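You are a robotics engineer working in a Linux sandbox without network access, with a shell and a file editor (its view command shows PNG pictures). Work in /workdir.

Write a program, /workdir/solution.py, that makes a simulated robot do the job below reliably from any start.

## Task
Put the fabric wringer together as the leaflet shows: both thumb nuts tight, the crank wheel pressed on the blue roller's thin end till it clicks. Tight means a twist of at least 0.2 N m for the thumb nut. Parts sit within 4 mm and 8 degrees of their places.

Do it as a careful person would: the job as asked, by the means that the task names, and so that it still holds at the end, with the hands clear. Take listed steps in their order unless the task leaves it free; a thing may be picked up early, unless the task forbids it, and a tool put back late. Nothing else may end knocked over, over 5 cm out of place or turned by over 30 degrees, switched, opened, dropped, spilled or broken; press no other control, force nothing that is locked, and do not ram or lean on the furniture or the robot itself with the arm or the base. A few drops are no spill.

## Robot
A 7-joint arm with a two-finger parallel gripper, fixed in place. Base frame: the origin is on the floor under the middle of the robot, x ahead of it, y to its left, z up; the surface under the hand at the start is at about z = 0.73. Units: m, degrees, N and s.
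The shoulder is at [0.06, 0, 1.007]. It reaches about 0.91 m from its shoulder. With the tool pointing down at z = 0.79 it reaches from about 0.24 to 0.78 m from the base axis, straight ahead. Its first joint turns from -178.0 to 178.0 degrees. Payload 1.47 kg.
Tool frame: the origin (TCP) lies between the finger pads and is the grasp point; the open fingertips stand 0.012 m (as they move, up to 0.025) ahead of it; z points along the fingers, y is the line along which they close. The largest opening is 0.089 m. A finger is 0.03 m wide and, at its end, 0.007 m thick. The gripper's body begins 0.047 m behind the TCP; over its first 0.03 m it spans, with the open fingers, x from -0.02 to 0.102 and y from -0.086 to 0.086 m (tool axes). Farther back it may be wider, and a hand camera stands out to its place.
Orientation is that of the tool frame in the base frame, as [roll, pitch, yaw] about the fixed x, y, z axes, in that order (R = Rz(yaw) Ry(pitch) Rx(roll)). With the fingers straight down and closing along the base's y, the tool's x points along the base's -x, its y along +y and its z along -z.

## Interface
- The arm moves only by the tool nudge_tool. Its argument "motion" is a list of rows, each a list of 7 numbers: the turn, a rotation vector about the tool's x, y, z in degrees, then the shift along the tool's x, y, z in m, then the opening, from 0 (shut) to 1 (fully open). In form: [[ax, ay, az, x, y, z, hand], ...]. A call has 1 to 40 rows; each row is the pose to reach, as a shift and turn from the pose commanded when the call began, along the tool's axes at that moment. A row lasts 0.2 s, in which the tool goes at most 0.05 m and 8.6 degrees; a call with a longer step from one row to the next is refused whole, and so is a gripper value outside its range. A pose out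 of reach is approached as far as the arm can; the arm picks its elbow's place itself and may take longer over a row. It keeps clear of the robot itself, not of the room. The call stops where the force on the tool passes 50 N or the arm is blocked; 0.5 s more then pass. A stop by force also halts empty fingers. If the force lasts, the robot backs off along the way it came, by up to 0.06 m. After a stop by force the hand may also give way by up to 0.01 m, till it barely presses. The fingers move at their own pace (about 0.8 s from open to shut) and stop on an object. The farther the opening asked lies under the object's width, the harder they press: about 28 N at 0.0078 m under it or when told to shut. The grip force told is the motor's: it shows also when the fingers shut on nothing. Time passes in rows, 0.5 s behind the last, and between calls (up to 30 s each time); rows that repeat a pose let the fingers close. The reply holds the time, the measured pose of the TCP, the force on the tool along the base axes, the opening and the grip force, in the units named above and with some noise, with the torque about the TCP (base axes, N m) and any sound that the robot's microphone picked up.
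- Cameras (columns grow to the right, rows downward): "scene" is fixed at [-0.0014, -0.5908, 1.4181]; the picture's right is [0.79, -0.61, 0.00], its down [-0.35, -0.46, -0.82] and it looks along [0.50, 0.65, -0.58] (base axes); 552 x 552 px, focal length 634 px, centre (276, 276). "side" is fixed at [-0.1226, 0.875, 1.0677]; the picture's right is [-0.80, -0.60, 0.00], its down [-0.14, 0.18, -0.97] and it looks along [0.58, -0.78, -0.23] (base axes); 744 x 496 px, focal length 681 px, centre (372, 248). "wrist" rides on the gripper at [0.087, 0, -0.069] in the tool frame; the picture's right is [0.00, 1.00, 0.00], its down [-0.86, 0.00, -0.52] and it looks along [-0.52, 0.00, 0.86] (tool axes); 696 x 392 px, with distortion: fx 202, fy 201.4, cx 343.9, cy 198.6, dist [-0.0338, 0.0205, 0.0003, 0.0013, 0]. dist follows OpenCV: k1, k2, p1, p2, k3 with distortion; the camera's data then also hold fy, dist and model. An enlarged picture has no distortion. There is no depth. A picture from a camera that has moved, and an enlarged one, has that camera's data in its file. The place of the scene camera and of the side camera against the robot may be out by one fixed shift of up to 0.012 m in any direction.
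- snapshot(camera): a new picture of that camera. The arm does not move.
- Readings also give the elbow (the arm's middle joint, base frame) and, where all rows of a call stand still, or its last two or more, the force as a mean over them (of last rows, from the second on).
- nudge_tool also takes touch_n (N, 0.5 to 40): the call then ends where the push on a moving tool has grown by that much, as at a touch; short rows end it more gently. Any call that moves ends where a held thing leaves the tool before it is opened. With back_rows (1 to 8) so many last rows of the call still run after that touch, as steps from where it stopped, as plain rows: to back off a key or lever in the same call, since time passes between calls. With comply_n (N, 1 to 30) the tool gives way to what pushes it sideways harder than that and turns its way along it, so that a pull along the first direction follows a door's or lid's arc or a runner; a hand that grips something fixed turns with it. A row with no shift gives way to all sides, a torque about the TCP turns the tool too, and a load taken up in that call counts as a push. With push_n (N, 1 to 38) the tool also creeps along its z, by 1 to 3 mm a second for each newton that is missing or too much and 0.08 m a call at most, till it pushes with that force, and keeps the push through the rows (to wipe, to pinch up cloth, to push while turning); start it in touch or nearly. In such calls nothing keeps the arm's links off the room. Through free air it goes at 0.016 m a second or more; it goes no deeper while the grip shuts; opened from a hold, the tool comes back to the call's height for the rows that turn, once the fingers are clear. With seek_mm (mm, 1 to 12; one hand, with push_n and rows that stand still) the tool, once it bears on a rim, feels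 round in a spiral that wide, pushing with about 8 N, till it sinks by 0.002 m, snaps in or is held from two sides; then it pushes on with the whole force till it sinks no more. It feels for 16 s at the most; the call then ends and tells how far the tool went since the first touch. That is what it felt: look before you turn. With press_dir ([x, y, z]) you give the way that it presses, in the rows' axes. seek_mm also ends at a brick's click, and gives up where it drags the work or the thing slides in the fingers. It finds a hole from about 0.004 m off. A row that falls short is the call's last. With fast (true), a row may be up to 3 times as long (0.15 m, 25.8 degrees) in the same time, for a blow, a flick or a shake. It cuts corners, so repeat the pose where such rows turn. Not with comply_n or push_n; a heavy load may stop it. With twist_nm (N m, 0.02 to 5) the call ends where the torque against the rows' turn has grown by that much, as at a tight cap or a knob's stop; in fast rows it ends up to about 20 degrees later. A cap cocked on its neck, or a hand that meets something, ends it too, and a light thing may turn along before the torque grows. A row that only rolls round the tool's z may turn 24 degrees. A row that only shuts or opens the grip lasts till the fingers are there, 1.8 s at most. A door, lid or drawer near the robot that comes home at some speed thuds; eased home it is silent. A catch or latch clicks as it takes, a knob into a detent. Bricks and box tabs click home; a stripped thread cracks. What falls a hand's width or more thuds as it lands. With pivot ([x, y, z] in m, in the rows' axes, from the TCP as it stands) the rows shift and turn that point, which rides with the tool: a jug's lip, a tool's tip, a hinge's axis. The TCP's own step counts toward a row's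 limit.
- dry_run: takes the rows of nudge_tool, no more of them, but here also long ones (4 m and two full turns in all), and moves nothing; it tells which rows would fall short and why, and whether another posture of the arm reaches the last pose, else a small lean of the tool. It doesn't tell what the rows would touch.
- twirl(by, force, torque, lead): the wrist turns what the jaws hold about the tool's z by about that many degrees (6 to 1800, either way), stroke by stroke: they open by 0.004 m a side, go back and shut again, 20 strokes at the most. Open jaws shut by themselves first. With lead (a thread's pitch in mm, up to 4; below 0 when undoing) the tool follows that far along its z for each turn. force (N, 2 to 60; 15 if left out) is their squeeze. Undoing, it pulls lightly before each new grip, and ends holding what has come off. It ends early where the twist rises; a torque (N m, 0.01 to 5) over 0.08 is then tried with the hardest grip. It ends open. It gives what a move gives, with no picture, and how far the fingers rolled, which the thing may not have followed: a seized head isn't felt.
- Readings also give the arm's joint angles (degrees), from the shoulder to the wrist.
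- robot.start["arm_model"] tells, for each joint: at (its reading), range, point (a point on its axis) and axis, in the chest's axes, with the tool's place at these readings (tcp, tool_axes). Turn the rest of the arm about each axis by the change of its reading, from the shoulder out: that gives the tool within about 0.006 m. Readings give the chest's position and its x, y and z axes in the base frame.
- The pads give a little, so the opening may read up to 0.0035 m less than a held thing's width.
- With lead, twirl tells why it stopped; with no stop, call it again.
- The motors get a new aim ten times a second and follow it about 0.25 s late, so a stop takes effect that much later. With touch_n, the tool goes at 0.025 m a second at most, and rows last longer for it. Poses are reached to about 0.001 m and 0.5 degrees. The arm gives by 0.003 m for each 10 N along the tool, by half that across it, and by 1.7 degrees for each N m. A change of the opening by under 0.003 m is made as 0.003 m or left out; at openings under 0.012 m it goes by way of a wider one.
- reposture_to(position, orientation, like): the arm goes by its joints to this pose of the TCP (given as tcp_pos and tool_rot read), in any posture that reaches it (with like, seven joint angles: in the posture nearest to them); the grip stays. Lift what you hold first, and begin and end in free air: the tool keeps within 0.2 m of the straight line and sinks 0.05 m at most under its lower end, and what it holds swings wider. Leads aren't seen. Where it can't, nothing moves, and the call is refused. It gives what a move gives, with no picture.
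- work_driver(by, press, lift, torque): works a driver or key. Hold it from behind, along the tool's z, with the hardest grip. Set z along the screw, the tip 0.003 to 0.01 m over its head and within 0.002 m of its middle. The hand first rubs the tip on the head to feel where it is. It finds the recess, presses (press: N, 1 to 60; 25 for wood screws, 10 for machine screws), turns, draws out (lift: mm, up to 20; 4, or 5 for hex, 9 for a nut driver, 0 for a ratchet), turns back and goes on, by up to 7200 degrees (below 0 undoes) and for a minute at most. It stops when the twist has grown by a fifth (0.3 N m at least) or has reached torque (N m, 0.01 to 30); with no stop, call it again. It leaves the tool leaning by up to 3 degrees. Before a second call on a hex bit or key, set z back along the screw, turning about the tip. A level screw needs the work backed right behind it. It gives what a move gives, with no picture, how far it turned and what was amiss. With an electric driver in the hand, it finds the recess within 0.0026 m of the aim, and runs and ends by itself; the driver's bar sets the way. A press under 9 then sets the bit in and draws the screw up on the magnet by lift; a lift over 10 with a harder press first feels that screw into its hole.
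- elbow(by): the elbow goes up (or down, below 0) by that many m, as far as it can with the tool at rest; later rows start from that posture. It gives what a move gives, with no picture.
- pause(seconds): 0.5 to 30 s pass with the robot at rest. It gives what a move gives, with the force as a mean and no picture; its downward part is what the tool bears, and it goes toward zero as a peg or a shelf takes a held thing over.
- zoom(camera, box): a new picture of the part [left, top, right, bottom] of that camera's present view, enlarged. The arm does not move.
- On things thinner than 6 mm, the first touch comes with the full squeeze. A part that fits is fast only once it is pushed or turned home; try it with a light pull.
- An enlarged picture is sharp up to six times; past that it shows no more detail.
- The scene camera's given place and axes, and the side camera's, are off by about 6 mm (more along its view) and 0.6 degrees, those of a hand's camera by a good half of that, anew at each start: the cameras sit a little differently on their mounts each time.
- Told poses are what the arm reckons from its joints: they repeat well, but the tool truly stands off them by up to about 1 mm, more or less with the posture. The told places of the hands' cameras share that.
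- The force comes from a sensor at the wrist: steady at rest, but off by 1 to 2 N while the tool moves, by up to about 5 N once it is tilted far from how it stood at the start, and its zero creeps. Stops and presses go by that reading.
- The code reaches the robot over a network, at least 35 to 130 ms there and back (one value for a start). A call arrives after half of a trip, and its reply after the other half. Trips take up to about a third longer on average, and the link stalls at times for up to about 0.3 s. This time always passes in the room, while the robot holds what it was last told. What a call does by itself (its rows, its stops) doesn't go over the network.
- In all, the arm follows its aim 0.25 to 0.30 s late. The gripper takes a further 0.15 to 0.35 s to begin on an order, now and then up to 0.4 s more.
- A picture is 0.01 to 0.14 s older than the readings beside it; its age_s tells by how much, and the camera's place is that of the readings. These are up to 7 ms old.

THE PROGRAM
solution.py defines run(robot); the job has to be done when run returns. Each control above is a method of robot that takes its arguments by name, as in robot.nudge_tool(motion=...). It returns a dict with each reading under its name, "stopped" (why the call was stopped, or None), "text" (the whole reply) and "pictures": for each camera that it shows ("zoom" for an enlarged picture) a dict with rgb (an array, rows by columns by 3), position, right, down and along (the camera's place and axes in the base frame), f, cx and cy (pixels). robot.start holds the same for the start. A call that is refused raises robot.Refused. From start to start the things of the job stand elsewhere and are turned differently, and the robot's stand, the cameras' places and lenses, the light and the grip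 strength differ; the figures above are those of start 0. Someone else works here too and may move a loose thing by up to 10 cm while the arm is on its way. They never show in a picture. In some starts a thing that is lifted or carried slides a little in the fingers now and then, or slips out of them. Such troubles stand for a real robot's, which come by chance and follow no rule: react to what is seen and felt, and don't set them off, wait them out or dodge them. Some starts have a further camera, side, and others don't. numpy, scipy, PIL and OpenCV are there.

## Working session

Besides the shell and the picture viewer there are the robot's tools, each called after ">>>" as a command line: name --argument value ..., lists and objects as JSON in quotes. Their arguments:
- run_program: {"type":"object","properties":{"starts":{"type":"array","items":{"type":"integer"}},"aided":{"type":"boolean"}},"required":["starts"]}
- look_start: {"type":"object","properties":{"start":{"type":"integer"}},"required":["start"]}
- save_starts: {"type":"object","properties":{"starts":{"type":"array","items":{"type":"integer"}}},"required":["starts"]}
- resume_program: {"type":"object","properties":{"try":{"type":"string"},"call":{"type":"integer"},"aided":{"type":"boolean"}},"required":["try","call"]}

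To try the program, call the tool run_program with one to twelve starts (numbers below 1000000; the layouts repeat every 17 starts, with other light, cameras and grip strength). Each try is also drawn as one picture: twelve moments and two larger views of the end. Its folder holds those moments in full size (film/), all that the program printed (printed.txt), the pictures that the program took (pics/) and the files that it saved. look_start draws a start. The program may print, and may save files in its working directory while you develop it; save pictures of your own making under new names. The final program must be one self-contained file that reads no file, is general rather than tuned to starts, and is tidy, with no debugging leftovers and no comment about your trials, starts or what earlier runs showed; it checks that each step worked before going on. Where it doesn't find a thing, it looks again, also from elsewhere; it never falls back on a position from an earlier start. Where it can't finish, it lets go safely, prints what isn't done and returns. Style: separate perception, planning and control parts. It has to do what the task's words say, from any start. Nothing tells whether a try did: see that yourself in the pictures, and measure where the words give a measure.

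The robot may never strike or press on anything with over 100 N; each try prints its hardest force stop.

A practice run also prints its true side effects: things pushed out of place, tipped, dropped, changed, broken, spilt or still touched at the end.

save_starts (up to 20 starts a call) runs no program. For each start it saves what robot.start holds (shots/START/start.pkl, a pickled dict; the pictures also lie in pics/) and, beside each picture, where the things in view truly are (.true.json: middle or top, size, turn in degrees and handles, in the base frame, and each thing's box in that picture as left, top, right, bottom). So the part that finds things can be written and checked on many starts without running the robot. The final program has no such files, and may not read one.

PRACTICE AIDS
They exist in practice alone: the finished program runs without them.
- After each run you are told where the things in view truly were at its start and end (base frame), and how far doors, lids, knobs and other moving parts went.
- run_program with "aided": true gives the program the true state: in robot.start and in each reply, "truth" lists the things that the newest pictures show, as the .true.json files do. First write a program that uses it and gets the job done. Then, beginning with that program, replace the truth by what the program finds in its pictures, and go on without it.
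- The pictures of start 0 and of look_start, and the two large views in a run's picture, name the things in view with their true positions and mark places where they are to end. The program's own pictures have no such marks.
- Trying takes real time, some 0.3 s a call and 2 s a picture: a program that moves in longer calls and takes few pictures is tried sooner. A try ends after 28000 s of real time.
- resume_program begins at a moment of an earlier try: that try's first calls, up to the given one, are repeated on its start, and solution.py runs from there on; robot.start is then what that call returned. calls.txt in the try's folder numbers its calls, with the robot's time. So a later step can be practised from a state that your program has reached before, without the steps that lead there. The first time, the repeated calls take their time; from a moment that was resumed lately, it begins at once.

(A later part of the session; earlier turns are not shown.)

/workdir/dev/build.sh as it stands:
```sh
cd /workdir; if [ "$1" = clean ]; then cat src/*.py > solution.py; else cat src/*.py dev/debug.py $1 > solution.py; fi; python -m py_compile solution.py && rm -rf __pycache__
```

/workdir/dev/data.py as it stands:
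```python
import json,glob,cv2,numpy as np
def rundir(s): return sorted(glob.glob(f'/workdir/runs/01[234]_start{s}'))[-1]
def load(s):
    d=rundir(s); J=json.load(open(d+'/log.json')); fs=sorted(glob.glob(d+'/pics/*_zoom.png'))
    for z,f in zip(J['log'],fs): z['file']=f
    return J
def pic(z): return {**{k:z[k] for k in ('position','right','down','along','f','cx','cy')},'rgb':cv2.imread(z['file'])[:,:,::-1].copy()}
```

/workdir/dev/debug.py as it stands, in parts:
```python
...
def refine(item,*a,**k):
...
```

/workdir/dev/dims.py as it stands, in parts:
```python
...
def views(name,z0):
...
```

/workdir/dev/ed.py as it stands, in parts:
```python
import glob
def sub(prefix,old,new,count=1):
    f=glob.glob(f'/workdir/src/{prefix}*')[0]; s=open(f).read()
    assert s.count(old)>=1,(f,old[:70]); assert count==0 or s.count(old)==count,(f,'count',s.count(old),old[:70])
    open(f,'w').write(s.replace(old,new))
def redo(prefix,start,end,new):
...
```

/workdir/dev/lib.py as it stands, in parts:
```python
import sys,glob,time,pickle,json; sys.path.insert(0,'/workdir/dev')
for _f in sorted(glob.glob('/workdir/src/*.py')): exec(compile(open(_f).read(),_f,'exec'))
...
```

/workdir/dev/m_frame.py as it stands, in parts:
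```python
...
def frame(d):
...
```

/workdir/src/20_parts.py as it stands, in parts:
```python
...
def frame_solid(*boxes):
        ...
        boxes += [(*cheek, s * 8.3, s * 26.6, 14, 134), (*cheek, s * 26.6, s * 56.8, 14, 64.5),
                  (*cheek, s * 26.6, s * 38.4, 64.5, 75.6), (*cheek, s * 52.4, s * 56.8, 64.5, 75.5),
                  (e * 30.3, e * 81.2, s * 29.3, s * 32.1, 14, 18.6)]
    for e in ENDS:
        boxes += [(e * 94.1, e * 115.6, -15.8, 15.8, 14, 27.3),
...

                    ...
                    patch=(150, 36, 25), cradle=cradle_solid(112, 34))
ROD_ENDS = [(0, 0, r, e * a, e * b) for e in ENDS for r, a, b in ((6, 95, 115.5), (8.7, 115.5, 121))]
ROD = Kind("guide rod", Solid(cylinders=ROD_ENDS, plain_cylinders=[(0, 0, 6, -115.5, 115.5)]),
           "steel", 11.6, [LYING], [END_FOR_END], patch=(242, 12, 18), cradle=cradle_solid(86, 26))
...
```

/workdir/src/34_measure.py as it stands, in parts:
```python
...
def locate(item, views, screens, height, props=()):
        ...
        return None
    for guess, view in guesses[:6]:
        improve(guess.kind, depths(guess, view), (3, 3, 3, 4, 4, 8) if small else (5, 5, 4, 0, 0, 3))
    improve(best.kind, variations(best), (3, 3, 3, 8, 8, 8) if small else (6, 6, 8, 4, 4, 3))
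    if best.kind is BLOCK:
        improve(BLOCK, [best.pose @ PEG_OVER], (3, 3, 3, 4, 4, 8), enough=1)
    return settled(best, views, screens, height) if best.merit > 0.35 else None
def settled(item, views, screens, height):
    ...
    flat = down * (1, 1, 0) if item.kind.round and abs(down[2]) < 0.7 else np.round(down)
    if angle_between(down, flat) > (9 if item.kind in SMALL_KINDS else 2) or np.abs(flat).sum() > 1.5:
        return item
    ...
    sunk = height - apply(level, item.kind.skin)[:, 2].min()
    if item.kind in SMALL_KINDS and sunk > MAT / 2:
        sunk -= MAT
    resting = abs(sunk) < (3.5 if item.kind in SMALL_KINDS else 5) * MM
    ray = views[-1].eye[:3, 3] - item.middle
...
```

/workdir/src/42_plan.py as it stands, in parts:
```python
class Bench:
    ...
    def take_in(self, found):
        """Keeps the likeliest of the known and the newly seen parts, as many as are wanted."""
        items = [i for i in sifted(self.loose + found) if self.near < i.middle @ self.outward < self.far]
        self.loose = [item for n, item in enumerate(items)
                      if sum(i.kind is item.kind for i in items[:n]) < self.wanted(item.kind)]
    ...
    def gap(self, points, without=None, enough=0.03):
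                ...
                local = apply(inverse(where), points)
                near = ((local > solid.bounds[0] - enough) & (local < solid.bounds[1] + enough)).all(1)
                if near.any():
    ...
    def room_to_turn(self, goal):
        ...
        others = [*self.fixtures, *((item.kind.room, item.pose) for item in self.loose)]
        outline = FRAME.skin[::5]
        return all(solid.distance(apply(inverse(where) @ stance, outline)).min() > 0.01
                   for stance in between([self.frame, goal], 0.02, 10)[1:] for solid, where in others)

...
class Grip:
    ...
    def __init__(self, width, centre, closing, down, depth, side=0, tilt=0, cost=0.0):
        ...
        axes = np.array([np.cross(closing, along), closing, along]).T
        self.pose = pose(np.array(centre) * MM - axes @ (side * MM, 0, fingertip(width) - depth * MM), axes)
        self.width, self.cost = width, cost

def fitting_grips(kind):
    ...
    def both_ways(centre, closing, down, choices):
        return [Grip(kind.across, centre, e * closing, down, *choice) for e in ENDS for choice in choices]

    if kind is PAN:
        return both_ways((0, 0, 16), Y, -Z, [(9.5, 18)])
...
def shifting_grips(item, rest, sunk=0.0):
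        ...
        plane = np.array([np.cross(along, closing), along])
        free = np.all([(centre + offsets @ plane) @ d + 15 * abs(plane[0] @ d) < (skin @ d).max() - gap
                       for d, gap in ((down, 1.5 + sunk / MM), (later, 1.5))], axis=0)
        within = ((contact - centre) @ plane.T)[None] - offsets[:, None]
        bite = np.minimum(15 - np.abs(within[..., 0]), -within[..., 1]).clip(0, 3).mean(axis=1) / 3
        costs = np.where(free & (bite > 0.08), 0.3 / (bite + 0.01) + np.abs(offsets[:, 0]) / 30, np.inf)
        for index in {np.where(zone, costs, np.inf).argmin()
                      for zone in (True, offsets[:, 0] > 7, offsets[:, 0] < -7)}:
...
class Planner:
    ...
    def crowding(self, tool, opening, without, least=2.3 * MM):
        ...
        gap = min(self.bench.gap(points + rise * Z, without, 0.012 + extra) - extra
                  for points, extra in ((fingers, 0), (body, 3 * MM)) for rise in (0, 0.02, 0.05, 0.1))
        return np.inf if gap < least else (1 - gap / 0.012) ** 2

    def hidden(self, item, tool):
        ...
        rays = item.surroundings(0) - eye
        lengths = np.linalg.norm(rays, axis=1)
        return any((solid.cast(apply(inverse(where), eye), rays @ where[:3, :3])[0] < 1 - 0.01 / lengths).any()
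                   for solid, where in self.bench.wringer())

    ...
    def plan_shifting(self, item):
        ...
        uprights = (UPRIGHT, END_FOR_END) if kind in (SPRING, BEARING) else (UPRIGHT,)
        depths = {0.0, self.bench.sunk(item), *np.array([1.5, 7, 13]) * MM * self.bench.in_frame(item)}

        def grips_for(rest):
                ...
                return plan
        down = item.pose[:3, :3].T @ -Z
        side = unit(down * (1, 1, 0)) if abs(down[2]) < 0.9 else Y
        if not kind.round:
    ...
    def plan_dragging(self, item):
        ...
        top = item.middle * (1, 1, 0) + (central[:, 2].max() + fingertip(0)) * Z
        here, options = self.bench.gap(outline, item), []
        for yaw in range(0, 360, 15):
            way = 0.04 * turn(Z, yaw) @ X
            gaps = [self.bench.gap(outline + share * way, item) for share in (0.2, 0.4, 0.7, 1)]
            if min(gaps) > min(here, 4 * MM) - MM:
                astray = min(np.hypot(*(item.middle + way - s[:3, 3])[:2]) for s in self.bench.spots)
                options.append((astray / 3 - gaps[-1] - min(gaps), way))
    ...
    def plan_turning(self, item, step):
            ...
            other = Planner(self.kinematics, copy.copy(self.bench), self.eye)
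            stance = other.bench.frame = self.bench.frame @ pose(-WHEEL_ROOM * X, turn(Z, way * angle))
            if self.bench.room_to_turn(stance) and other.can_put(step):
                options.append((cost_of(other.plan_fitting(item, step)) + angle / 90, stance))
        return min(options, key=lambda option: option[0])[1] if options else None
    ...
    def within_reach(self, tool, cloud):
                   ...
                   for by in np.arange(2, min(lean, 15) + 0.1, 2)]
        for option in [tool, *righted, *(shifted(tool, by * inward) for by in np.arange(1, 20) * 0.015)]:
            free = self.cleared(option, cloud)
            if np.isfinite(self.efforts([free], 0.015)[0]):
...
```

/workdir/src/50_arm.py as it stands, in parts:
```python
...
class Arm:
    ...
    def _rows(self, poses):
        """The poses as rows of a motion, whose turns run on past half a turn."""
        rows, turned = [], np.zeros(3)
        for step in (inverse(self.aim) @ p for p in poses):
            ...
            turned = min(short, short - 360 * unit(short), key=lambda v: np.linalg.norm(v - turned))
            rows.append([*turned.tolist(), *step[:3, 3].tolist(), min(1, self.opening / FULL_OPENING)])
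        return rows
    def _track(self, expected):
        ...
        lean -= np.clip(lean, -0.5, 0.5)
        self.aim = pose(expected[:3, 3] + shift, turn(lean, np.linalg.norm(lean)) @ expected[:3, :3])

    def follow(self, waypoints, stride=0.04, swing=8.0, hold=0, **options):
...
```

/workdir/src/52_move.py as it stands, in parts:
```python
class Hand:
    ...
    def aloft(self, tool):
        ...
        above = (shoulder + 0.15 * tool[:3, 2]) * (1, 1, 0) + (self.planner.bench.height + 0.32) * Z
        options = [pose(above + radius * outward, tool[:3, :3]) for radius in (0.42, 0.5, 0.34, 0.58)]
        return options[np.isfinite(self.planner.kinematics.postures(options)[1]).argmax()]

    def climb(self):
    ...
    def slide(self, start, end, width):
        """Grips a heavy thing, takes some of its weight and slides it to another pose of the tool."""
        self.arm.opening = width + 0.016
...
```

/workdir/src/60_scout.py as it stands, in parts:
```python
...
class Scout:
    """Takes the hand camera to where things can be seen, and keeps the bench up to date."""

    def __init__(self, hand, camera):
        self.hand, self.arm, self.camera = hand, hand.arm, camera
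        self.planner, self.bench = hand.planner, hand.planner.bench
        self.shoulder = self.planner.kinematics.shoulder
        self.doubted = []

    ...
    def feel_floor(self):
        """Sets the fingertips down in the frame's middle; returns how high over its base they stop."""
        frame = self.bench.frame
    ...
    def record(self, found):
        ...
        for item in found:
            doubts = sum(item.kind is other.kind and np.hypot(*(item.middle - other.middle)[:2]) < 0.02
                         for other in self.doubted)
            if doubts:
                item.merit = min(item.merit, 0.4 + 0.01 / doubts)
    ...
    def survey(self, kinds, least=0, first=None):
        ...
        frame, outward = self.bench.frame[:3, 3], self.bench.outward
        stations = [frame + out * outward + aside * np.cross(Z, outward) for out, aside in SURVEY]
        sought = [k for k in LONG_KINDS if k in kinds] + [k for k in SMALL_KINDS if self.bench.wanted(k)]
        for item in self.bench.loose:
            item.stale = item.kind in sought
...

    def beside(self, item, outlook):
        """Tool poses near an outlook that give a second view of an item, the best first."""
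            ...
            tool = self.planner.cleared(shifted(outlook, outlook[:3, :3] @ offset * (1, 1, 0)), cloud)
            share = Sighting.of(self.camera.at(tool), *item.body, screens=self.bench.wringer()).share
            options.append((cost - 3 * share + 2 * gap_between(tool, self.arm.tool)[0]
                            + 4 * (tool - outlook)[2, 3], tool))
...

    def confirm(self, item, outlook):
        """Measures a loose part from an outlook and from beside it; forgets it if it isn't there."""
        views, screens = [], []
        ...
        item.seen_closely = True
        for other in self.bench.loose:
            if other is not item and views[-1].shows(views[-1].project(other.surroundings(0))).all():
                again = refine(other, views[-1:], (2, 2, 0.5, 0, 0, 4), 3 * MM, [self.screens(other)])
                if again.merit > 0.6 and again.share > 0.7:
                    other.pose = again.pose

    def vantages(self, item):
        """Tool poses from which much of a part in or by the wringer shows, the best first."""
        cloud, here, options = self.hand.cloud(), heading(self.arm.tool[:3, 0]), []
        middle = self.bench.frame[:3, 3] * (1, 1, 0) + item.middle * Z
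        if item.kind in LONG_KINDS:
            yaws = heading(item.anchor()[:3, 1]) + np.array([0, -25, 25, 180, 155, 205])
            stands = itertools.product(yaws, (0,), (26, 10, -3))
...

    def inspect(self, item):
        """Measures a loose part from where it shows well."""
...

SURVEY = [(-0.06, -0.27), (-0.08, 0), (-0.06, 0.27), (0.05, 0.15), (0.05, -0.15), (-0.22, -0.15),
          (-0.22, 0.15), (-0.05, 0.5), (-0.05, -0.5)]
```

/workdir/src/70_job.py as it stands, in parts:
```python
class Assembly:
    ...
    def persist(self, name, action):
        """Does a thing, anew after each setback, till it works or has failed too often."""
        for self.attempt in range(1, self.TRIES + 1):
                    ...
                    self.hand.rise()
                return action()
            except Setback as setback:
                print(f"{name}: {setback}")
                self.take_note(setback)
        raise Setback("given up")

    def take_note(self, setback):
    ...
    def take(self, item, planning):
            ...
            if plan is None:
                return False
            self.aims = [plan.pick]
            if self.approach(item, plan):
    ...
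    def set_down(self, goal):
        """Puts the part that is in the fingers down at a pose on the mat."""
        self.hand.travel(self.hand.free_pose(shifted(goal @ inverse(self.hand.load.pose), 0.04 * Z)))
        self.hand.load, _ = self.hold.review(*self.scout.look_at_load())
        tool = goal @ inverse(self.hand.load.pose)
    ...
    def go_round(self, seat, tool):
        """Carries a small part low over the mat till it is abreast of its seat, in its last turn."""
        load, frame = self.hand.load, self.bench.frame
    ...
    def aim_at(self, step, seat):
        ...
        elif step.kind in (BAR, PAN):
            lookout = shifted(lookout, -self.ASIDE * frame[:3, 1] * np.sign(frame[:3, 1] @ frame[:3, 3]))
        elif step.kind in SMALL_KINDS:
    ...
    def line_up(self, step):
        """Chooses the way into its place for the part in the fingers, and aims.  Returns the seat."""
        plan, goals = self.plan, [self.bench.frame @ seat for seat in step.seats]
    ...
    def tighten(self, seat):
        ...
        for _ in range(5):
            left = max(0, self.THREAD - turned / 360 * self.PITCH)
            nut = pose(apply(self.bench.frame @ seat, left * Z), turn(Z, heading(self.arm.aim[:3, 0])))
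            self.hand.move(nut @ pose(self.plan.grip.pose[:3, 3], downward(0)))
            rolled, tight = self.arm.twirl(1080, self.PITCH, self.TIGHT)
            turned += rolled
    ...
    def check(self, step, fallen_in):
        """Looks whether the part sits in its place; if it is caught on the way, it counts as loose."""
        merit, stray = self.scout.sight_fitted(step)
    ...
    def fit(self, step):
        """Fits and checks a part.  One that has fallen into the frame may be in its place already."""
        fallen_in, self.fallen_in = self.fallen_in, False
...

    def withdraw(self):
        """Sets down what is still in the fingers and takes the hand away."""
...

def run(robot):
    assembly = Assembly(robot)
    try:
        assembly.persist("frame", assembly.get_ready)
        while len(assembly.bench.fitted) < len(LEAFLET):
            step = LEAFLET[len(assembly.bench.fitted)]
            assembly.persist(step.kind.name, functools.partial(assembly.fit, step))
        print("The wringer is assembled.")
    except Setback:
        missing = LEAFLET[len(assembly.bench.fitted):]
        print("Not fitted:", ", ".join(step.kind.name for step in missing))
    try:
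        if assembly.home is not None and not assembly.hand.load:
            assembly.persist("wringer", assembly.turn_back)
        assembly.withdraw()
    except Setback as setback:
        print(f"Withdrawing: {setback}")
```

```bash
cd /workdir; cat src/10_geom.py; sed -n '1,/^class View/p' src/30_view.py; sed -n '/^class Unknown/,$p' src/30_view.py; cat src/40_kin.py
```

```text
# ======================================================================================
# Geometry
# ======================================================================================

def turn(axis, degrees):
    """Rotation matrix about an axis."""
    x, y, z = unit(axis)
    cross = np.array([[0, -z, y], [z, 0, -x], [-y, x, 0]])
    angle = math.radians(degrees)
    return np.eye(3) + math.sin(angle) * cross + (1 - math.cos(angle)) * cross @ cross


def unit(v):
    v = np.asarray(v, float)
    return v / max(np.linalg.norm(v), 1e-12)


def pose(position=(0, 0, 0), rotation=None):
    """4 x 4 pose from a position and a rotation matrix."""
    result = np.eye(4)
    result[:3, 3] = position
    if rotation is not None:
        result[:3, :3] = rotation
    return result


def squared(matrix):
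    """The rotation matrix nearest to a rounded one."""
    u, _, v = np.linalg.svd(matrix)
    return u @ v


def spin(axis, degrees):
    """Pose that only turns."""
    return pose(rotation=turn(axis, degrees))


def inverse(p):
    return pose(-p[:3, :3].T @ p[:3, 3], p[:3, :3].T)


def apply(p, points):
    return np.asarray(points, float) @ p[:3, :3].T + p[:3, 3]


def shifted(p, offset):
    """The pose moved by an offset along the base axes."""
    return pose(p[:3, 3] + offset, p[:3, :3])


def twist(values):
    """Small pose from a shift (m) and a rotation vector (radians)."""
    angle = np.linalg.norm(values[3:])
    return pose(values[:3], turn(values[3:], math.degrees(angle)) if angle > 0 else None)


def rotation_vector(rotation):
    return Rotation.from_matrix(rotation).as_rotvec(degrees=True)


def angle_between(a, b):
    return math.degrees(math.acos(np.clip(unit(a) @ unit(b), -1, 1)))


def heading(v):
    return math.degrees(math.atan2(v[1], v[0]))


def wrap(degrees):
    return (degrees + 180) % 360 - 180


def gap_between(a, b):
    """Distance (m) and angle (degrees) between two poses."""
    return (np.linalg.norm(a[:3, 3] - b[:3, 3]),
            np.linalg.norm(rotation_vector(a[:3, :3].T @ b[:3, :3])))


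def aligning(a, b):
    """The least rotation that takes direction a to direction b."""
    axis = np.cross(a, b)
    if np.linalg.norm(axis) < 1e-9:
        axis = np.cross(a, X if abs(unit(a)[0]) < 0.9 else Y)
    return turn(axis, angle_between(a, b))


def between(waypoints, stride, swing):
    """Poses along straight pieces through the waypoints, at most a stride and a swing apart."""
    poses = [waypoints[0]]
    for a, b in zip(waypoints, waypoints[1:]):
        distance, angle = gap_between(a, b)
        count = max(1, math.ceil(max(distance / stride, angle / swing) - 1e-6))
        axis = rotation_vector(a[:3, :3].T @ b[:3, :3])
        poses += [pose(a[:3, 3] + (b[:3, 3] - a[:3, 3]) * s, a[:3, :3] @ turn(axis, angle * s))
                  for s in np.arange(1, count + 1) / count]
    return poses


def downward(yaw):
    """Tool rotation with the fingers straight down and the hand camera toward that heading."""
    return turn(Z, yaw) @ turn(X, 180)


class Solid:
    """A body made of boxes and of cylinders along its z, with flat marks drawn on it.

    All in millimetres: a box is (x0, x1, y0, y1, z0, z1), a cylinder (x, y, radius, z0, z1),
    a line two points, a ring (x, y, radius, z).  Plain boxes and cylinders take up room but
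    have no edges worth looking for.  Of a ribbed body only the outline and the marks count.
    """

    def __init__(self, boxes=(), cylinders=(), lines=(), rings=(), plain_boxes=(),
                 plain_cylinders=(), ribbed=False):
        self.ribbed = ribbed
        corners = np.array([*boxes, *plain_boxes], float).reshape(-1, 3, 2) * MM
        self.low, self.high = corners.min(axis=2), corners.max(axis=2)
        self.cylinders = np.array([*cylinders, *plain_cylinders], float).reshape(-1, 5) * MM
        self.cylinders[:, 3:].sort(axis=1)
        self.edged_boxes, self.edged_cylinders = len(boxes), len(cylinders)
        self.lines = np.array(lines, float).reshape(-1, 2, 3) * MM
        self.rings = np.array(rings, float).reshape(-1, 4) * MM
        c = self.cylinders
        lows = np.vstack([self.low, np.c_[c[:, :2] - c[:, 2:3], c[:, 3]]])
        highs = np.vstack([self.high, np.c_[c[:, :2] + c[:, 2:3], c[:, 4]]])
        self.bounds = np.array([lows.min(axis=0), highs.max(axis=0)])
        self.middle = self.bounds.mean(axis=0)
        self.radius = np.linalg.norm(self.bounds[1] - self.middle)
        self.corners = np.array(list(itertools.product(*self.bounds.T)))
        circle = np.array([turn(Z, a)[0] for a in range(0, 360, 20)])
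        self.hulls = [np.array(list(itertools.product(*box))) for box in corners]
        self.hulls += [np.vstack([circle * r + (x, y, z) for z in ends]) for x, y, r, *ends in c]

    def cast(self, eye, rays):
        """Depth along each ray to the first face that it hits, and a code for that face."""
        depth = np.full(len(rays), np.inf)
        face = np.full(len(rays), -1)
        rays = np.where(np.abs(rays) < 1e-12, 1e-12, rays)
        for low, high in zip(self.low, self.high):
            a, b = (low - eye) / rays, (high - eye) / rays
            near = np.minimum(a, b)
            enter = near.max(axis=1)
            hit = (enter < np.maximum(a, b).min(axis=1)) & (enter > 0) & (enter < depth)
            depth[hit], face[hit] = enter[hit], near[hit].argmax(axis=1)
        flat = (rays[:, :2] ** 2).sum(axis=1)
        for x, y, radius, z0, z1 in self.cylinders:
            offset = eye[:2] - (x, y)
            half = rays[:, :2] @ offset / flat
            square = half ** 2 - (offset @ offset - radius ** 2) / flat
            root = np.sqrt(np.maximum(square, 0))
            a, b = (z0 - eye[2]) / rays[:, 2], (z1 - eye[2]) / rays[:, 2]
            side, cap = -half - root, np.minimum(a, b)
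            enter = np.maximum(side, cap)
            hit = ((square > 0) & (enter < np.minimum(root - half, np.maximum(a, b)))
                   & (enter > 0) & (enter < depth))
            depth[hit], face[hit] = enter[hit], np.where(side > cap, 3, 2)[hit]
        return depth, face

    def distance(self, points):
        """Signed distance of each point from the body."""
        best = np.full(len(points), np.inf)
        for low, high in zip(self.low, self.high):
            out = np.maximum(low - points, points - high)
            best = np.minimum(best, np.linalg.norm(np.maximum(out, 0), axis=1)
                              + np.minimum(out.max(axis=1), 0))
        for x, y, radius, z0, z1 in self.cylinders:
            a = np.hypot(points[:, 0] - x, points[:, 1] - y) - radius
            b = np.maximum(z0 - points[:, 2], points[:, 2] - z1)
            best = np.minimum(best, np.hypot(np.maximum(a, 0), np.maximum(b, 0))
                              + np.minimum(np.maximum(a, b), 0))
        return best

    def edges(self, eye, step):
        """Points and tangents of the edges seen from the eye, and which are on the outline."""
        segments, circles = [(a, b, True) for a, b in self.lines], [(*r, True) for r in self.rings]
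        for low, high in zip(self.low[:self.edged_boxes], self.high):
            for axis, (a, b) in itertools.product(range(3), itertools.product((0, 1), repeat=2)):
                start = np.where(np.roll([0, a, b], axis), high, low)
                segments.append((start, np.where(np.arange(3) == axis, high, start), False))
        for x, y, radius, z0, z1 in self.cylinders[:self.edged_cylinders]:
            circles += [(x, y, radius, z0, False), (x, y, radius, z1, False)]
            away = math.hypot(eye[0] - x, eye[1] - y)
            for sign in (-1, 1) if away > radius else ():
                a = math.atan2(eye[1] - y, eye[0] - x) + sign * math.acos(radius / away)
                at = (x + radius * math.cos(a), y + radius * math.sin(a))
                segments.append((np.array([*at, z0]), np.array([*at, z1]), False))
        points, tangents, marks = [], [], []
        for a, b, mark in segments:
            count = max(1, round(np.linalg.norm(b - a) / step))
            points.append(a + np.outer((np.arange(count) + 0.5) / count, b - a))
            tangents.append(np.tile(unit(b - a), (count, 1)))
            marks.append(np.full(count, mark))
        for x, y, radius, z, mark in circles:
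            count = max(12, round(2 * math.pi * radius / step))
            a = np.arange(count) * 2 * math.pi / count
            points.append(np.c_[x + radius * np.cos(a), y + radius * np.sin(a), np.full(count, z)])
            tangents.append(np.c_[-np.sin(a), np.cos(a), np.zeros(count)])
            marks.append(np.full(count, mark))
        points, tangents, marks = np.vstack(points), np.vstack(tangents), np.concatenate(marks)

        # An edge shows where the rays just to either side of it end on different faces.
        rays = points - eye
        length = np.linalg.norm(rays, axis=1)
        side = np.cross(rays, tangents)
        side *= 0.004 * MM / (np.linalg.norm(side, axis=1, keepdims=True) + 1e-12)
        (left, left_face), (right, right_face) = (
            self.cast(eye, (rays + s) / length[:, None]) for s in (side, -side))
        outline = np.isinf(left) | np.isinf(right)
        stepped = np.abs(np.minimum(left, 9) - np.minimum(right, 9)) > MM
        differ = outline if self.ribbed else stepped | (left_face != right_face)
        seen = (np.minimum(left, right) > length - 0.8 * MM) & (marks | differ)
        return points[seen], tangents[seen], outline[seen]

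    def skin(self, step):
        """Points spread over the surface."""
        def steps(a, b):
            return np.linspace(a, b, max(2, math.ceil((b - a) / step) + 1))

        points = []
        for low, high in zip(self.low, self.high):
            grid = np.stack(np.meshgrid(*map(steps, low, high)), axis=-1).reshape(-1, 3)
            points.append(grid[(np.isclose(grid, low) | np.isclose(grid, high)).any(axis=1)])
        for x, y, radius, z0, z1 in self.cylinders:
            loops = [(radius, z) for z in steps(z0, z1)]
            loops += [(r, z) for r in steps(0, radius)[:-1] for z in (z0, z1)]
            for r, z in loops:
                a = steps(0, 2 * math.pi * r)[1:] / max(r, 1e-9)
                points.append(np.c_[x + r * np.cos(a), y + r * np.sin(a), np.full(len(a), z)])
        points = np.vstack(points)
        return points[self.distance(points) > -0.2 * MM]


# ======================================================================================
# Perception
# ======================================================================================

class Camera:
    """A pinhole camera; eye is its pose, with x to the picture's right and y down."""

    def __init__(self, eye, focal, centre, size):
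        self.eye, self.focal = eye, focal
        self.centre, self.size = np.array(centre, float), np.array(size, int)

    def pixels(self, in_camera):
        return self.centre + self.focal * in_camera[..., :2] / np.maximum(in_camera[..., 2:], MM)

    def project(self, points):
        return self.pixels(apply(inverse(self.eye), points))

    def level(self, height):
        """Homography from the level plane at that height to the array of pixels."""
        lens = np.diag([self.focal, self.focal, 1.0])
        lens[:2, 2] = self.centre - 0.5
        return lens @ (inverse(self.eye) @ pose(height * Z))[:3, [0, 1, 3]]

    def ground(self, column, row, height):
        """The point at that height which shows at a pixel."""
        x, y, w = np.linalg.solve(self.level(height), [column, row, 1])
        return np.array([x / w, y / w, height])

    def scale(self, point):
        """Pixels per metre at a point."""
        return self.focal / max(apply(inverse(self.eye), point)[2], 0.02)

    def shows(self, pixels, border=4):
        return ((pixels > border) & (pixels < self.size - border)).all(axis=-1)

    def window(self, point, radius, size):
        """A camera in the same place that shows only the surroundings of a point."""
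        ray = point - self.eye[:3, 3]
        eye = pose(self.eye[:3, 3], aligning(self.eye[:3, 2], ray) @ self.eye[:3, :3])
        return Camera(eye, size / 2 / radius * np.linalg.norm(ray), [size / 2] * 2, [size] * 2)

    def redraw(self, image, camera, height):
        """What another camera would see of this one's image, were all in it at that height."""
        homography = camera.level(height) @ np.linalg.inv(self.level(height))
        return cv2.warpPerspective(image, homography, tuple(camera.size))

    def silhouette(self, *bodies):
        """Mask of the pixels that these (solid, pose) pairs cover."""
        mask = np.zeros(self.size[::-1], np.uint8)
        for solid, where in bodies:
            to_camera = inverse(self.eye) @ where
            for hull in solid.hulls:
                points = apply(to_camera, hull)
                if points[:, 2].min() > 0.01:
                    corners = ((self.pixels(points) - 0.5) * 8).astype(np.int32)
                    cv2.fillConvexPoly(mask, cv2.convexHull(corners), 1, shift=3)
        return mask


def ramp(values, low, high):
    return np.clip((values - low) / (high - low), 0, 1)


class View(Camera):
class Unknown:
    """A pose to be measured: a guess, and how far off it may be (mm and degrees, own axes)."""

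    def __init__(self, guess, spread):
        self.guess = guess
        self.spread = np.array(spread, float) * np.repeat([MM, math.radians(1)], 3)
        self.deviation = np.zeros(6)

    @property
    def pose(self):
        return self.guess @ twist(self.deviation * self.spread)


class Sighting:
    """A solid in a view.  The chain of poses, known or not, leads from the camera to the solid."""

    def __init__(self, view, solid, *chain, screens=()):
        self.view, self.solid, self.chain, self.screens = view, solid, chain, screens
        self.sample()

    @classmethod
    def of(cls, view, solid, *chain, **options):
        """A sighting whose chain starts at the base frame."""
        return cls(view, solid, inverse(view.eye), *chain, **options)

    def links(self):
        poses = [link.pose if isinstance(link, Unknown) else link for link in self.chain]
        return list(itertools.accumulate(poses, np.matmul))

    def sample(self):
        """Picks the edge points that are in the picture and not behind one of the screens."""
        to_camera = self.links()[-1]
        self.scale = self.view.focal / max(apply(to_camera, self.solid.middle)[2], 0.05)
        step = max(3 / self.scale, self.solid.radius / 60)
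        points, tangents, outline = self.solid.edges(inverse(to_camera)[:3, 3], step)
        in_camera = apply(to_camera, points)
        pixels = self.view.pixels(in_camera)
        rays = in_camera / np.linalg.norm(in_camera, axis=1, keepdims=True)
        keep = (self.view.shows(pixels) & (in_camera[:, 2] > 0.02)
                & (np.abs((tangents @ to_camera[:3, :3].T * rays).sum(axis=1)) < 0.97))
        for solid, where in self.screens:
            local = inverse(where) @ self.view.eye
            depth = solid.cast(local[:3, 3], rays[keep] @ local[:3, :3].T)[0]
            keep[keep] = depth > np.linalg.norm(in_camera[keep], axis=1) - 1.0 * MM
        self.share = keep.sum() / max(len(keep), 1)
        self.points, self.tangents, self.outline = points[keep], tangents[keep], outline[keep]
        self.by_red = self.outline & self.solid.ribbed

    def trace(self):
        """Camera-frame points, pixels and picture normals of the edge points."""
        to_camera = self.links()[-1]
        points = apply(to_camera, self.points)
        pixels = self.view.pixels(points)
        along = self.view.pixels(apply(to_camera, self.points + 0.1 * MM * self.tangents)) - pixels
        along /= np.linalg.norm(along, axis=1, keepdims=True) + 1e-12
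        return points, pixels, along[:, ::-1] * (-1, 1)

    def equations(self, unknowns, reach):
        """How the unknowns move each edge point, how far it has to go, and its weight."""
        points, pixels, normals = self.trace()
        reach = min(max(2.0, reach * self.scale), 45)
        offsets, contrast = self.view.find_edges(pixels, normals, reach, self.by_red)
        slant = (normals * points[:, :2]).sum(axis=1) / points[:, 2]
        pull = self.view.focal * np.c_[normals, -slant] / points[:, 2:]
        rows = np.zeros((len(points), len(unknowns), 6))
        for link, to_camera in zip(self.chain, self.links()):
            if isinstance(link, Unknown):
                local, lever = pull @ to_camera[:3, :3], apply(inverse(to_camera), points)
                rows[:, unknowns.index(link)] = np.c_[local, np.cross(lever, local)] * link.spread
        return (rows.reshape(len(points), -1) / reach, offsets / reach,
                np.clip(contrast / 0.15, 0, 1) ** 2)

    def support(self):
        """The share of its edges that the picture shows, among those of the worst direction."""
        if len(self.points) < 12:
            return 0.0
        _, pixels, normals = self.trace()
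        slack = max(1.2, (1.2 if self.solid.ribbed else 0.6) * MM * self.scale)
        offsets, contrast = self.view.find_edges(pixels, normals, 2 * slack, self.by_red)
        found = np.clip(contrast / 0.1, 0, 1) * (np.abs(offsets) < slack)
        directions = np.linalg.eigh(normals.T @ normals)[1]
        weights = (normals @ directions).T ** 4 * (1 + self.outline)
        return float((weights @ found / (weights.sum(axis=1) + 1)).min())


def fit(sightings, reach):
    """Moves the unknown poses till the solids' edges lie on the pictures' edges."""
    unknowns = list({id(link): link for s in sightings for link in s.chain
                     if isinstance(link, Unknown)}.values())
    finest = (2.0 if sightings[0].solid.ribbed else 0.6) * MM
    for stage, span in enumerate(np.geomspace(reach, min(reach, finest), 6)):
        if stage == 3:
            for sighting in sightings:
                sighting.sample()
        blocks = [s.equations(unknowns, span) for s in sightings if len(s.points) > 3]
        if not blocks:
            return
        rows, offsets, trust = (np.concatenate(part) for part in zip(*blocks))
        deviations = np.concatenate([u.deviation for u in unknowns])
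        change = np.zeros(len(deviations))
        for _ in range(6):
            weights = 2 * trust / (1 + ((offsets - rows @ change) / 0.35) ** 2) ** 2
            change = np.linalg.solve(rows.T @ (rows * weights[:, None]) + np.eye(len(change)),
                                     rows.T @ (weights * offsets) - deviations)
        for unknown, step in zip(unknowns, change.reshape(-1, 6)):
            unknown.deviation = unknown.deviation + step


# ======================================================================================
# Planning
# ======================================================================================

class Kinematics:
    """The arm's joints: where they put the tool, and which angles reach a pose."""

    USUAL = np.array([0.0, 0.0, 0.0, 125.0, 0.0, 55.0, 0.0])
    STRAIN = np.array([0.0, 0.3, 1.0, 0.0, 0.25, 0.0, 0.1])
    NEAREST = 0.2
    MARGIN = np.array([10.0, 10.0, 10.0, 3.0, 12.0, 10.0, 8.0])

    def __init__(self, start):
        model = start["arm_model"]
        chest = pose(start["chest position"], np.array(start["chest axes"]).T)
        self.at = np.array(model["at"])
        self.limits = np.array(model["range"]).T + np.outer([1, -1], self.MARGIN)
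        self.points = apply(chest, model["point"])
        self.axes = np.array([unit(a) for a in model["axis"]]) @ chest[:3, :3].T
        self.tool = chest @ pose(model["tcp"], squared(np.array(model["tool_axes"]).T))
        self.shoulder = self.points[1]
        self.cross = np.array([np.cross(np.eye(3), a) for a in self.axes])

    def forward(self, joints):
        """Tool poses, joint points and joint axes for rows of joint angles."""
        angles = np.radians(np.atleast_2d(joints) - self.at)[..., None, None]
        steps = np.tile(np.eye(4), (len(angles), 7, 1, 1))
        steps[..., :3, :3] += (np.sin(angles) * self.cross
                               + (1 - np.cos(angles)) * (self.cross @ self.cross))
        steps[..., :3, 3] = self.points - np.einsum("njab,jb->nja", steps[..., :3, :3], self.points)
        for j in range(1, 7):
            steps[:, j] = steps[:, j - 1] @ steps[:, j]
        points = np.einsum("njab,jb->nja", steps[..., :3, :3], self.points) + steps[..., :3, 3]
        axes = np.einsum("njab,jb->nja", steps[..., :3, :3], self.axes)
        return steps[:, 6] @ self.tool, points, axes

    def solve(self, targets, seeds, rounds=30, relax=0.0):
        """Joint angles for each target from its seed, and whether they reach it."""
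        joints = np.array(seeds, float)
        for left in range(rounds, -1, -1):
            tools, points, axes = self.forward(joints)
            turns = targets[:, :3, :3] @ tools[:, :3, :3].transpose(0, 2, 1)
            error = np.c_[(targets - tools)[:, :3, 3], 0.3 * Rotation.from_matrix(turns).as_rotvec()]
            if left == 0:
                return joints, np.linalg.norm(error, axis=1) < 1.0 * MM
            columns = np.concatenate([np.cross(axes, tools[:, None, :3, 3] - points), 0.3 * axes], 2)
            drift = np.radians(self.USUAL - joints) * self.STRAIN * (relax if left > 8 else 0)
            error -= np.einsum("nja,nj->na", columns, drift)
            gram = columns.transpose(0, 2, 1) @ columns + 2e-4 * np.eye(6)
            step = np.degrees(drift + (columns @ np.linalg.solve(gram, error[..., None]))[..., 0])
            step /= np.maximum(1, np.abs(step).max(axis=1, keepdims=True) / 25)
            joints = np.clip(joints + step, *self.limits)

    def strain(self, joints):
        """How awkward a posture is: far from the usual one, near a limit or near a dead point."""
        room = np.minimum(joints - self.limits[0], self.limits[1] - joints)
        cramped = (np.maximum(0, 1 - room[..., [4, 6]] / 25) ** 2).sum(axis=-1)
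        cramped += np.maximum(0, 1 - room[..., 3] / 12) ** 2 / 2
        dead = np.maximum(0, 1 - joints[..., 5] / 22) ** 2
        return ((self.STRAIN * np.radians(joints - self.USUAL) ** 2).sum(axis=-1)
                + cramped + np.minimum(dead, 1.5))

    def postures(self, targets):
        """The least awkward posture for each target and its strain, infinite if out of reach."""
        targets = np.asarray(targets)
        variants = [(0, 0, 55), (0, 70, 55), (0, -70, 55), (0, 0, -25), (35, 0, 55), (-35, 0, 55)]
        seeds = np.tile(self.USUAL, (len(targets), len(variants), 1))
        seeds[:, :, [2, 4, 5]] = variants
        for target, rows in zip(targets, seeds):
            azimuth = heading(target[:3, 3] - 0.2 * target[:3, 2] - self.shoulder)
            rows[:, 0] = azimuth - rows[:, 2]
        tools = self.forward(seeds.reshape(-1, 7))[0]
        many = np.repeat(targets, len(variants), axis=0)
        between = tools[:, :3, :3].transpose(0, 2, 1) @ many[:, :3, :3]
        roll = np.arctan2(between[:, 1, 0] - between[:, 0, 1], between[:, 0, 0] + between[:, 1, 1])
        seeds = seeds.reshape(-1, 7)
        seeds[:, 6] = np.degrees(roll)
        joints, reached = self.solve(many, seeds, relax=0.3)
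        wrists = self.forward(joints)[1][:, 4] - self.shoulder
        reached &= (np.hypot(wrists[:, 0], wrists[:, 1]) > self.NEAREST) | (wrists[:, 2] > -0.005)
        strains = np.where(reached, self.strain(joints), np.inf).reshape(len(targets), -1)
        best = strains.argmin(axis=1) + np.arange(len(targets)) * len(variants)
        return joints[best], strains.min(axis=1)
```

```bash
cd /workdir; cp -r src /tmp/src_before; cat > /tmp/e2.py <<'X'
import sys; sys.path.insert(0,'/workdir/dev')
from ed import *
sub('20','''                  (*cheek, s * 26.6, s * 38.4, 64.5, 75.6), (*cheek, s * 52.4, s * 56.8, 64.5, 75.5),
''','''                  (*cheek, s * 26.6, s * 38.4, 64.5, 75.6),
                  (*cheek, s * 52.4, s * 56.8, 64.5, 75.5),
''')
sub('20','ROD_ENDS = [(0, 0, r, e * a, e * b) for e in ENDS for r, a, b in ((6, 95, 115.5), (8.7, 115.5, 121))]','''ROD_ENDS = [(0, 0, r, e * a, e * b) for e in ENDS
            for r, a, b in ((6, 95, 115.5), (8.7, 115.5, 121))]''')
sub('34','''    for guess, view in guesses[:6]:
        improve(guess.kind, depths(guess, view), (3, 3, 3, 4, 4, 8) if small else (5, 5, 4, 0, 0, 3))
''','''    usual = (3, 3, 3, 4, 4, 8) if small else (5, 5, 4, 0, 0, 3)
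    for guess, view in guesses[:6]:
        improve(guess.kind, depths(guess, view), usual)
''')
sub('34','[best.pose @ PEG_OVER], (3, 3, 3, 4, 4, 8), enough=1)','[best.pose @ PEG_OVER], usual, enough=1)')
sub('34','''    down = item.pose[:3, :3].T @ -Z
    flat =''','''    down, small = item.pose[:3, :3].T @ -Z, item.kind in SMALL_KINDS
    flat =''')
sub('34','(9 if item.kind in SMALL_KINDS else 2)','(9 if small else 2)')
sub('34','if item.kind in SMALL_KINDS and sunk > MAT / 2:','if small and sunk > MAT / 2:')
sub('34','(3.5 if item.kind in SMALL_KINDS else 5)','(3.5 if small else 5)')
sub('40','''            turns = targets[:, :3, :3] @ tools[:, :3, :3].transpose(0, 2, 1)
            error = np.c_[(targets - tools)[:, :3, 3], 0.3 * Rotation.from_matrix(turns).as_rotvec()]
''','''            turns = Rotation.from_matrix(targets[:, :3, :3] @ tools[:, :3, :3].transpose(0, 2, 1))
            error = np.c_[(targets - tools)[:, :3, 3], 0.3 * turns.as_rotvec()]
''')
sub('40','''            columns = np.concatenate([np.cross(axes, tools[:, None, :3, 3] - points), 0.3 * axes], 2)
''','''            columns = np.dstack([np.cross(axes, tools[:, None, :3, 3] - points), 0.3 * axes])
''')
sub('40','''        between = tools[:, :3, :3].transpose(0, 2, 1) @ many[:, :3, :3]
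        roll = np.arctan2(between[:, 1, 0] - between[:, 0, 1], between[:, 0, 0] + between[:, 1, 1])
''','''        turns = tools[:, :3, :3].transpose(0, 2, 1) @ many[:, :3, :3]
        roll = np.arctan2(turns[:, 1, 0] - turns[:, 0, 1], turns[:, 0, 0] + turns[:, 1, 1])
''')
sub('42','''        items = [i for i in sifted(self.loose + found) if self.near < i.middle @ self.outward < self.far]
''','''        items = [item for item in sifted(self.loose + found)
                 if self.near < item.middle @ self.outward < self.far]
''')
sub('42','''near = ((local > solid.bounds[0] - enough) & (local < solid.bounds[1] + enough)).all(1)''','''near = (np.abs(local - solid.middle) < solid.bounds[1] - solid.middle + enough).all(1)''')
sub('42','''                near = (np.abs(local - solid.middle) < solid.bounds[1] - solid.middle + enough).all(1)''','''                near = np.maximum(solid.bounds[0] - local, local - solid.bounds[1]).max(1) < enough''')
sub('42','''        outline = FRAME.skin[::5]
''','''        outline, stances = FRAME.skin[::5], between([self.frame, goal], 0.02, 10)[1:]
''')
sub('42','for stance in between([self.frame, goal], 0.02, 10)[1:] for solid, where in others)','for stance in stances for solid, where in others)')
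sub('42','''        self.pose = pose(np.array(centre) * MM - axes @ (side * MM, 0, fingertip(width) - depth * MM), axes)
''','''        held_at = (side * MM, 0, fingertip(width) - depth * MM)
        self.pose = pose(np.array(centre) * MM - axes @ held_at, axes)
''')
sub('42','''        return [Grip(kind.across, centre, e * closing, down, *choice) for e in ENDS for choice in choices]
''','''        return [Grip(kind.across, centre, e * closing, down, *choice)
                for e in ENDS for choice in choices]
''')
sub('42','''        free = np.all([(centre + offsets @ plane) @ d + 15 * abs(plane[0] @ d) < (skin @ d).max() - gap
''','''        tips = centre + offsets @ plane
        free = np.all([tips @ d + 15 * abs(plane[0] @ d) < (skin @ d).max() - gap
''')
sub('42','''        costs = np.where(free & (bite > 0.08), 0.3 / (bite + 0.01) + np.abs(offsets[:, 0]) / 30, np.inf)
''','''        costs = 0.3 / (bite + 0.01) + np.abs(offsets[:, 0]) / 30
        costs[~free | (bite <= 0.08)] = np.inf
''')
sub('42','''                  for points, extra in ((fingers, 0), (body, 3 * MM)) for rise in (0, 0.02, 0.05, 0.1))
''','''                  for points, extra in ((fingers, 0), (body, 3 * MM))
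                  for rise in (0, 0.02, 0.05, 0.1))
''')
sub('42','''        lengths = np.linalg.norm(rays, axis=1)
        return any((solid.cast(apply(inverse(where), eye), rays @ where[:3, :3])[0] < 1 - 0.01 / lengths).any()
''','''        short = 1 - 0.01 / np.linalg.norm(rays, axis=1)
        return any((solid.cast(apply(inverse(where), eye), rays @ where[:3, :3])[0] < short).any()
''')
sub('42','''        depths = {0.0, self.bench.sunk(item), *np.array([1.5, 7, 13]) * MM * self.bench.in_frame(item)}
''','''        depths = {0.0, self.bench.sunk(item)}
        if self.bench.in_frame(item):
            depths |= {1.5 * MM, 7 * MM, 13 * MM}  # ribs or the pan's rim may be in the way
''')
sub('42','''        here, options = self.bench.gap(outline, item), []
''','''        here, options = self.bench.gap(outline, item), []
        spots = np.array(self.bench.spots)[:, :3, 3]
''')
sub('42','astray = min(np.hypot(*(item.middle + way - s[:3, 3])[:2]) for s in self.bench.spots)','astray = np.hypot(*(item.middle + way - spots)[:, :2].T).min()')
sub('42','''            stance = other.bench.frame = self.bench.frame @ pose(-WHEEL_ROOM * X, turn(Z, way * angle))
''','''            stance = self.bench.frame @ pose(-WHEEL_ROOM * X, turn(Z, way * angle))
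            other.bench.frame = stance
''')
sub('42','''        for option in [tool, *righted, *(shifted(tool, by * inward) for by in np.arange(1, 20) * 0.015)]:
''','''        drawn_in = [shifted(tool, by * inward) for by in np.arange(1, 20) * 0.015]
        for option in [tool, *righted, *drawn_in]:
''')
sub('50','rows, turned = [], np.zeros(3)','rows, turned, opening = [], np.zeros(3), min(1, self.opening / FULL_OPENING)')
sub('50','*step[:3, 3].tolist(), min(1, self.opening / FULL_OPENING)])','*step[:3, 3].tolist(), opening])')
sub('50','''        self.aim = pose(expected[:3, 3] + shift, turn(lean, np.linalg.norm(lean)) @ expected[:3, :3])
''','''        rotation = turn(lean, np.linalg.norm(lean)) @ expected[:3, :3]
        self.aim = pose(expected[:3, 3] + shift, rotation)
''')
sub('52','''        options = [pose(above + radius * outward, tool[:3, :3]) for radius in (0.42, 0.5, 0.34, 0.58)]
''','''        options = [pose(above + radius * outward, tool[:3, :3])
                   for radius in (0.42, 0.5, 0.34, 0.58)]
''')
sub('52','Grips a heavy thing, takes some of its weight and slides it to another pose of the tool.','Grips a heavy thing, takes some of its weight and slides it to another tool pose.')
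sub('60',"Sets the fingertips down in the frame's middle; returns how high over its base they stop.","Sets the fingertips down in the frame's middle; returns how high over its base.")
sub('60','''        frame = self.bench.frame
        touch = pose(apply(frame, (BASE_PLATE[5] * MM + fingertip(0.02)) * Z), downward(crosswise(frame)))
''','''        frame, height = self.bench.frame, BASE_PLATE[5] * MM + fingertip(0.02)
        touch = pose(apply(frame, height * Z), downward(crosswise(frame)))
''')
sub('60','''            doubts = sum(item.kind is other.kind and np.hypot(*(item.middle - other.middle)[:2]) < 0.02
                         for other in self.doubted)
''','''            doubts = sum(np.hypot(*(item.middle - other.middle)[:2]) < 0.02
                         for other in self.doubted if other.kind is item.kind)
''')
sub('60','''        sought = [k for k in LONG_KINDS if k in kinds] + [k for k in SMALL_KINDS if self.bench.wanted(k)]
''','''        sought = [kind for kind in LONG_KINDS if kind in kinds]
        sought += [kind for kind in SMALL_KINDS if self.bench.wanted(kind)]
''')
redo('60','    def beside(self, item, outlook):','    def confirm(','''    def share_seen(self, item, tool):
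        """How much of an item the wringer leaves to be seen from a pose of the tool."""
        return Sighting.of(self.camera.at(tool), *item.body, screens=self.bench.wringer()).share

    def ranked(self, options):
        """The tool poses of (cost, pose) pairs that the arm reaches, the best first."""
        costs, tools = zip(*options)
        costs = self.planner.efforts(tools, 0.02) / 4 + costs
        return [tools[index] for index in np.argsort(costs) if np.isfinite(costs[index])]

    def beside(self, item, outlook):
        """Tool poses near an outlook that give a second view of an item, the best first."""
        cloud, options = self.hand.cloud(), []
        for offset, cost in ((0.075 * Y, 0), (-0.075 * Y, 0), (-0.08 * X, 0.3)):
            tool = shifted(outlook, outlook[:3, :3] @ offset * (1, 1, 0))
            tool = self.planner.cleared(tool, cloud)
            cost += 2 * gap_between(tool, self.arm.tool)[0] + 4 * (tool - outlook)[2, 3]
            options.append((cost - 3 * self.share_seen(item, tool), tool))
        return self.ranked(options)

''')
sub('60',"Measures a loose part from an outlook and from beside it; forgets it if it isn't there.","Measures a loose part from an outlook and from beside it; forgets it if it's gone.")
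redo('60','''        for other in self.bench.loose:
            if other is not item and views''','    def vantages','''        for other in self.bench.loose:
            if other is not item:
                self.touch_up(other, views[-1])

    def touch_up(self, item, view):
        """Corrects the pose of a loose part that happens to show well in a view."""
        if view.shows(view.project(item.surroundings(0))).all():
            again = refine(item, [view], (2, 2, 0.5, 0, 0, 4), 3 * MM, [self.screens(item)])
            if again.merit > 0.6 and again.share > 0.7:
                item.pose = again.pose

''')
redo('60','''            share = Sighting.of(self.camera.at(tool), *item.body, screens=self.bench.wringer()).share
            options.append((abs(wrap''','    def inspect','''            cost = abs(wrap(yaw - here)) / 300 + inward / 10 - aside / 200
            options.append((cost - 2 * self.share_seen(item, tool), tool))
        return self.ranked(options)

''')
sub('60','''

SURVEY = [(-0.06, -0.27), (-0.08, 0), (-0.06, 0.27), (0.05, 0.15), (0.05, -0.15), (-0.22, -0.15),
          (-0.22, 0.15), (-0.05, 0.5), (-0.05, -0.5)]
''','')
sub('60','''keeps the bench up to date."""

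''','''keeps the bench up to date."""

    # Where to look for parts: how far behind the frame, and how far to its left.
    STATIONS = [(-0.06, -0.27), (-0.08, 0), (-0.06, 0.27), (0.05, 0.15), (0.05, -0.15),
                (-0.22, -0.15), (-0.22, 0.15), (-0.05, 0.5), (-0.05, -0.5)]

''')
sub('60','''        stations = [frame + out * outward + aside * np.cross(Z, outward) for out, aside in SURVEY]
''','''        stations = list(frame + np.array(self.STATIONS) @ (outward, np.cross(Z, outward)))
''')
sub('70','''        self.hand.travel(self.hand.free_pose(shifted(goal @ inverse(self.hand.load.pose), 0.04 * Z)))
''','''        above = shifted(goal @ inverse(self.hand.load.pose), 0.04 * Z)
        self.hand.travel(self.hand.free_pose(above))
''')
sub('70','Carries a small part low over the mat till it is abreast of its seat, in its last turn.','Carries a small part low and beside the frame till it is abreast of its seat.')
sub('70','lookout = shifted(lookout, -self.ASIDE * frame[:3, 1] * np.sign(frame[:3, 1] @ frame[:3, 3]))','lookout = shifted(lookout, -self.ASIDE * turn(Z, crosswise(frame)) @ X)')
sub('70','Chooses the way into its place for the part in the fingers, and aims.  Returns the seat.','Chooses the way in for the part in the fingers, and aims.  Returns the seat.')
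sub('70','''            left = max(0, self.THREAD - turned / 360 * self.PITCH)
            nut = pose(apply(self.bench.frame @ seat, left * Z), turn(Z, heading(self.arm.aim[:3, 0])))
            self.hand.move(nut @ pose(self.plan.grip.pose[:3, 3], downward(0)))
''','''            left = max(0, self.THREAD - turned / 360 * self.PITCH)
            place = apply(self.bench.frame @ seat, left * Z + self.plan.grip.pose[:3, 3])
            self.hand.move(pose(place, downward(heading(self.arm.aim[:3, 0]))))
''')
sub('70','Looks whether the part sits in its place; if it is caught on the way, it counts as loose.','Looks whether the part sits in its place; one caught on the way counts as loose.')
sub('70','Fits and checks a part.  One that has fallen into the frame may be in its place already.','Fits and checks a part.  One that has fallen into the frame may be in its place.')
sub('70','''            except Setback as setback:
                print(f"{name}: {setback}")''','''            except (Setback, self.arm.robot.Refused) as setback:
                print(f"{name}: {setback}")''')
redo('70','def run(robot):',None,'''def run(robot):
    assembly = Assembly(robot)
    fitted = assembly.bench.fitted
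    if assembly.persist("frame", assembly.get_ready):
        for step in LEAFLET:
            if not assembly.persist(step.kind.name, functools.partial(assembly.fit, step)):
                break
    if len(fitted) == len(LEAFLET):
        print("The wringer is assembled.")
    else:
        print("Not fitted:", ", ".join(step.kind.name for step in LEAFLET[len(fitted):]))
    if not assembly.persist("hand", assembly.put_away):
        print("A part is still in the fingers.")
    elif assembly.home is not None and not assembly.persist("wringer", assembly.turn_back):
        print("The wringer isn't turned back.")
    assembly.persist("hand", assembly.withdraw)
''')
sub('70','''        """Does a thing, anew after each setback, till it works or has failed too often."""''','''        """Does a thing, anew after each setback.  Returns whether it has worked in the end."""''')
sub('70','''                return action()
''','''                action()
                return True
''')
sub('70','''        raise Setback("given up")
''','''        return False
''')
redo('70','    def withdraw(self):','\n\ndef run','''    def put_away(self):
        """Sets down what is still in the fingers: where it came from, or else on a free spot."""
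        load = self.hand.load
        if load and self.attempt > 1:
            spot = self.bench.free_spots(Item(load.kind, self.origin), self.attempt)[-1]
            self.set_down(shifted(self.origin, (spot - self.origin)[:3, 3] * (1, 1, 0)))
        elif load:
            self.set_down(self.origin)

    def withdraw(self):
        """Takes the hand up and away from everything."""
        self.hand.rise()
        self.hand.travel(self.hand.free_pose(self.hand.aloft(self.arm.aim)))
''')
X
python /tmp/e2.py && awk 'length>100 {print FILENAME":"FNR": "$0}' src/*.py; sed -i 's/self.arm.robot.Refused/self.arm.robot.Refused/' src/70_job.py; bash dev/build.sh; python - <<'X'
exec(open('/workdir/dev/lib.py').read())
print(fitting_grips(NUT)[0].pose)
X
```

```text
[[-1.    0.    0.    0.  ]
 [ 0.    1.    0.    0.  ]
 [ 0.    0.   -1.    0.03]
 [ 0.    0.    0.    1.  ]]
```

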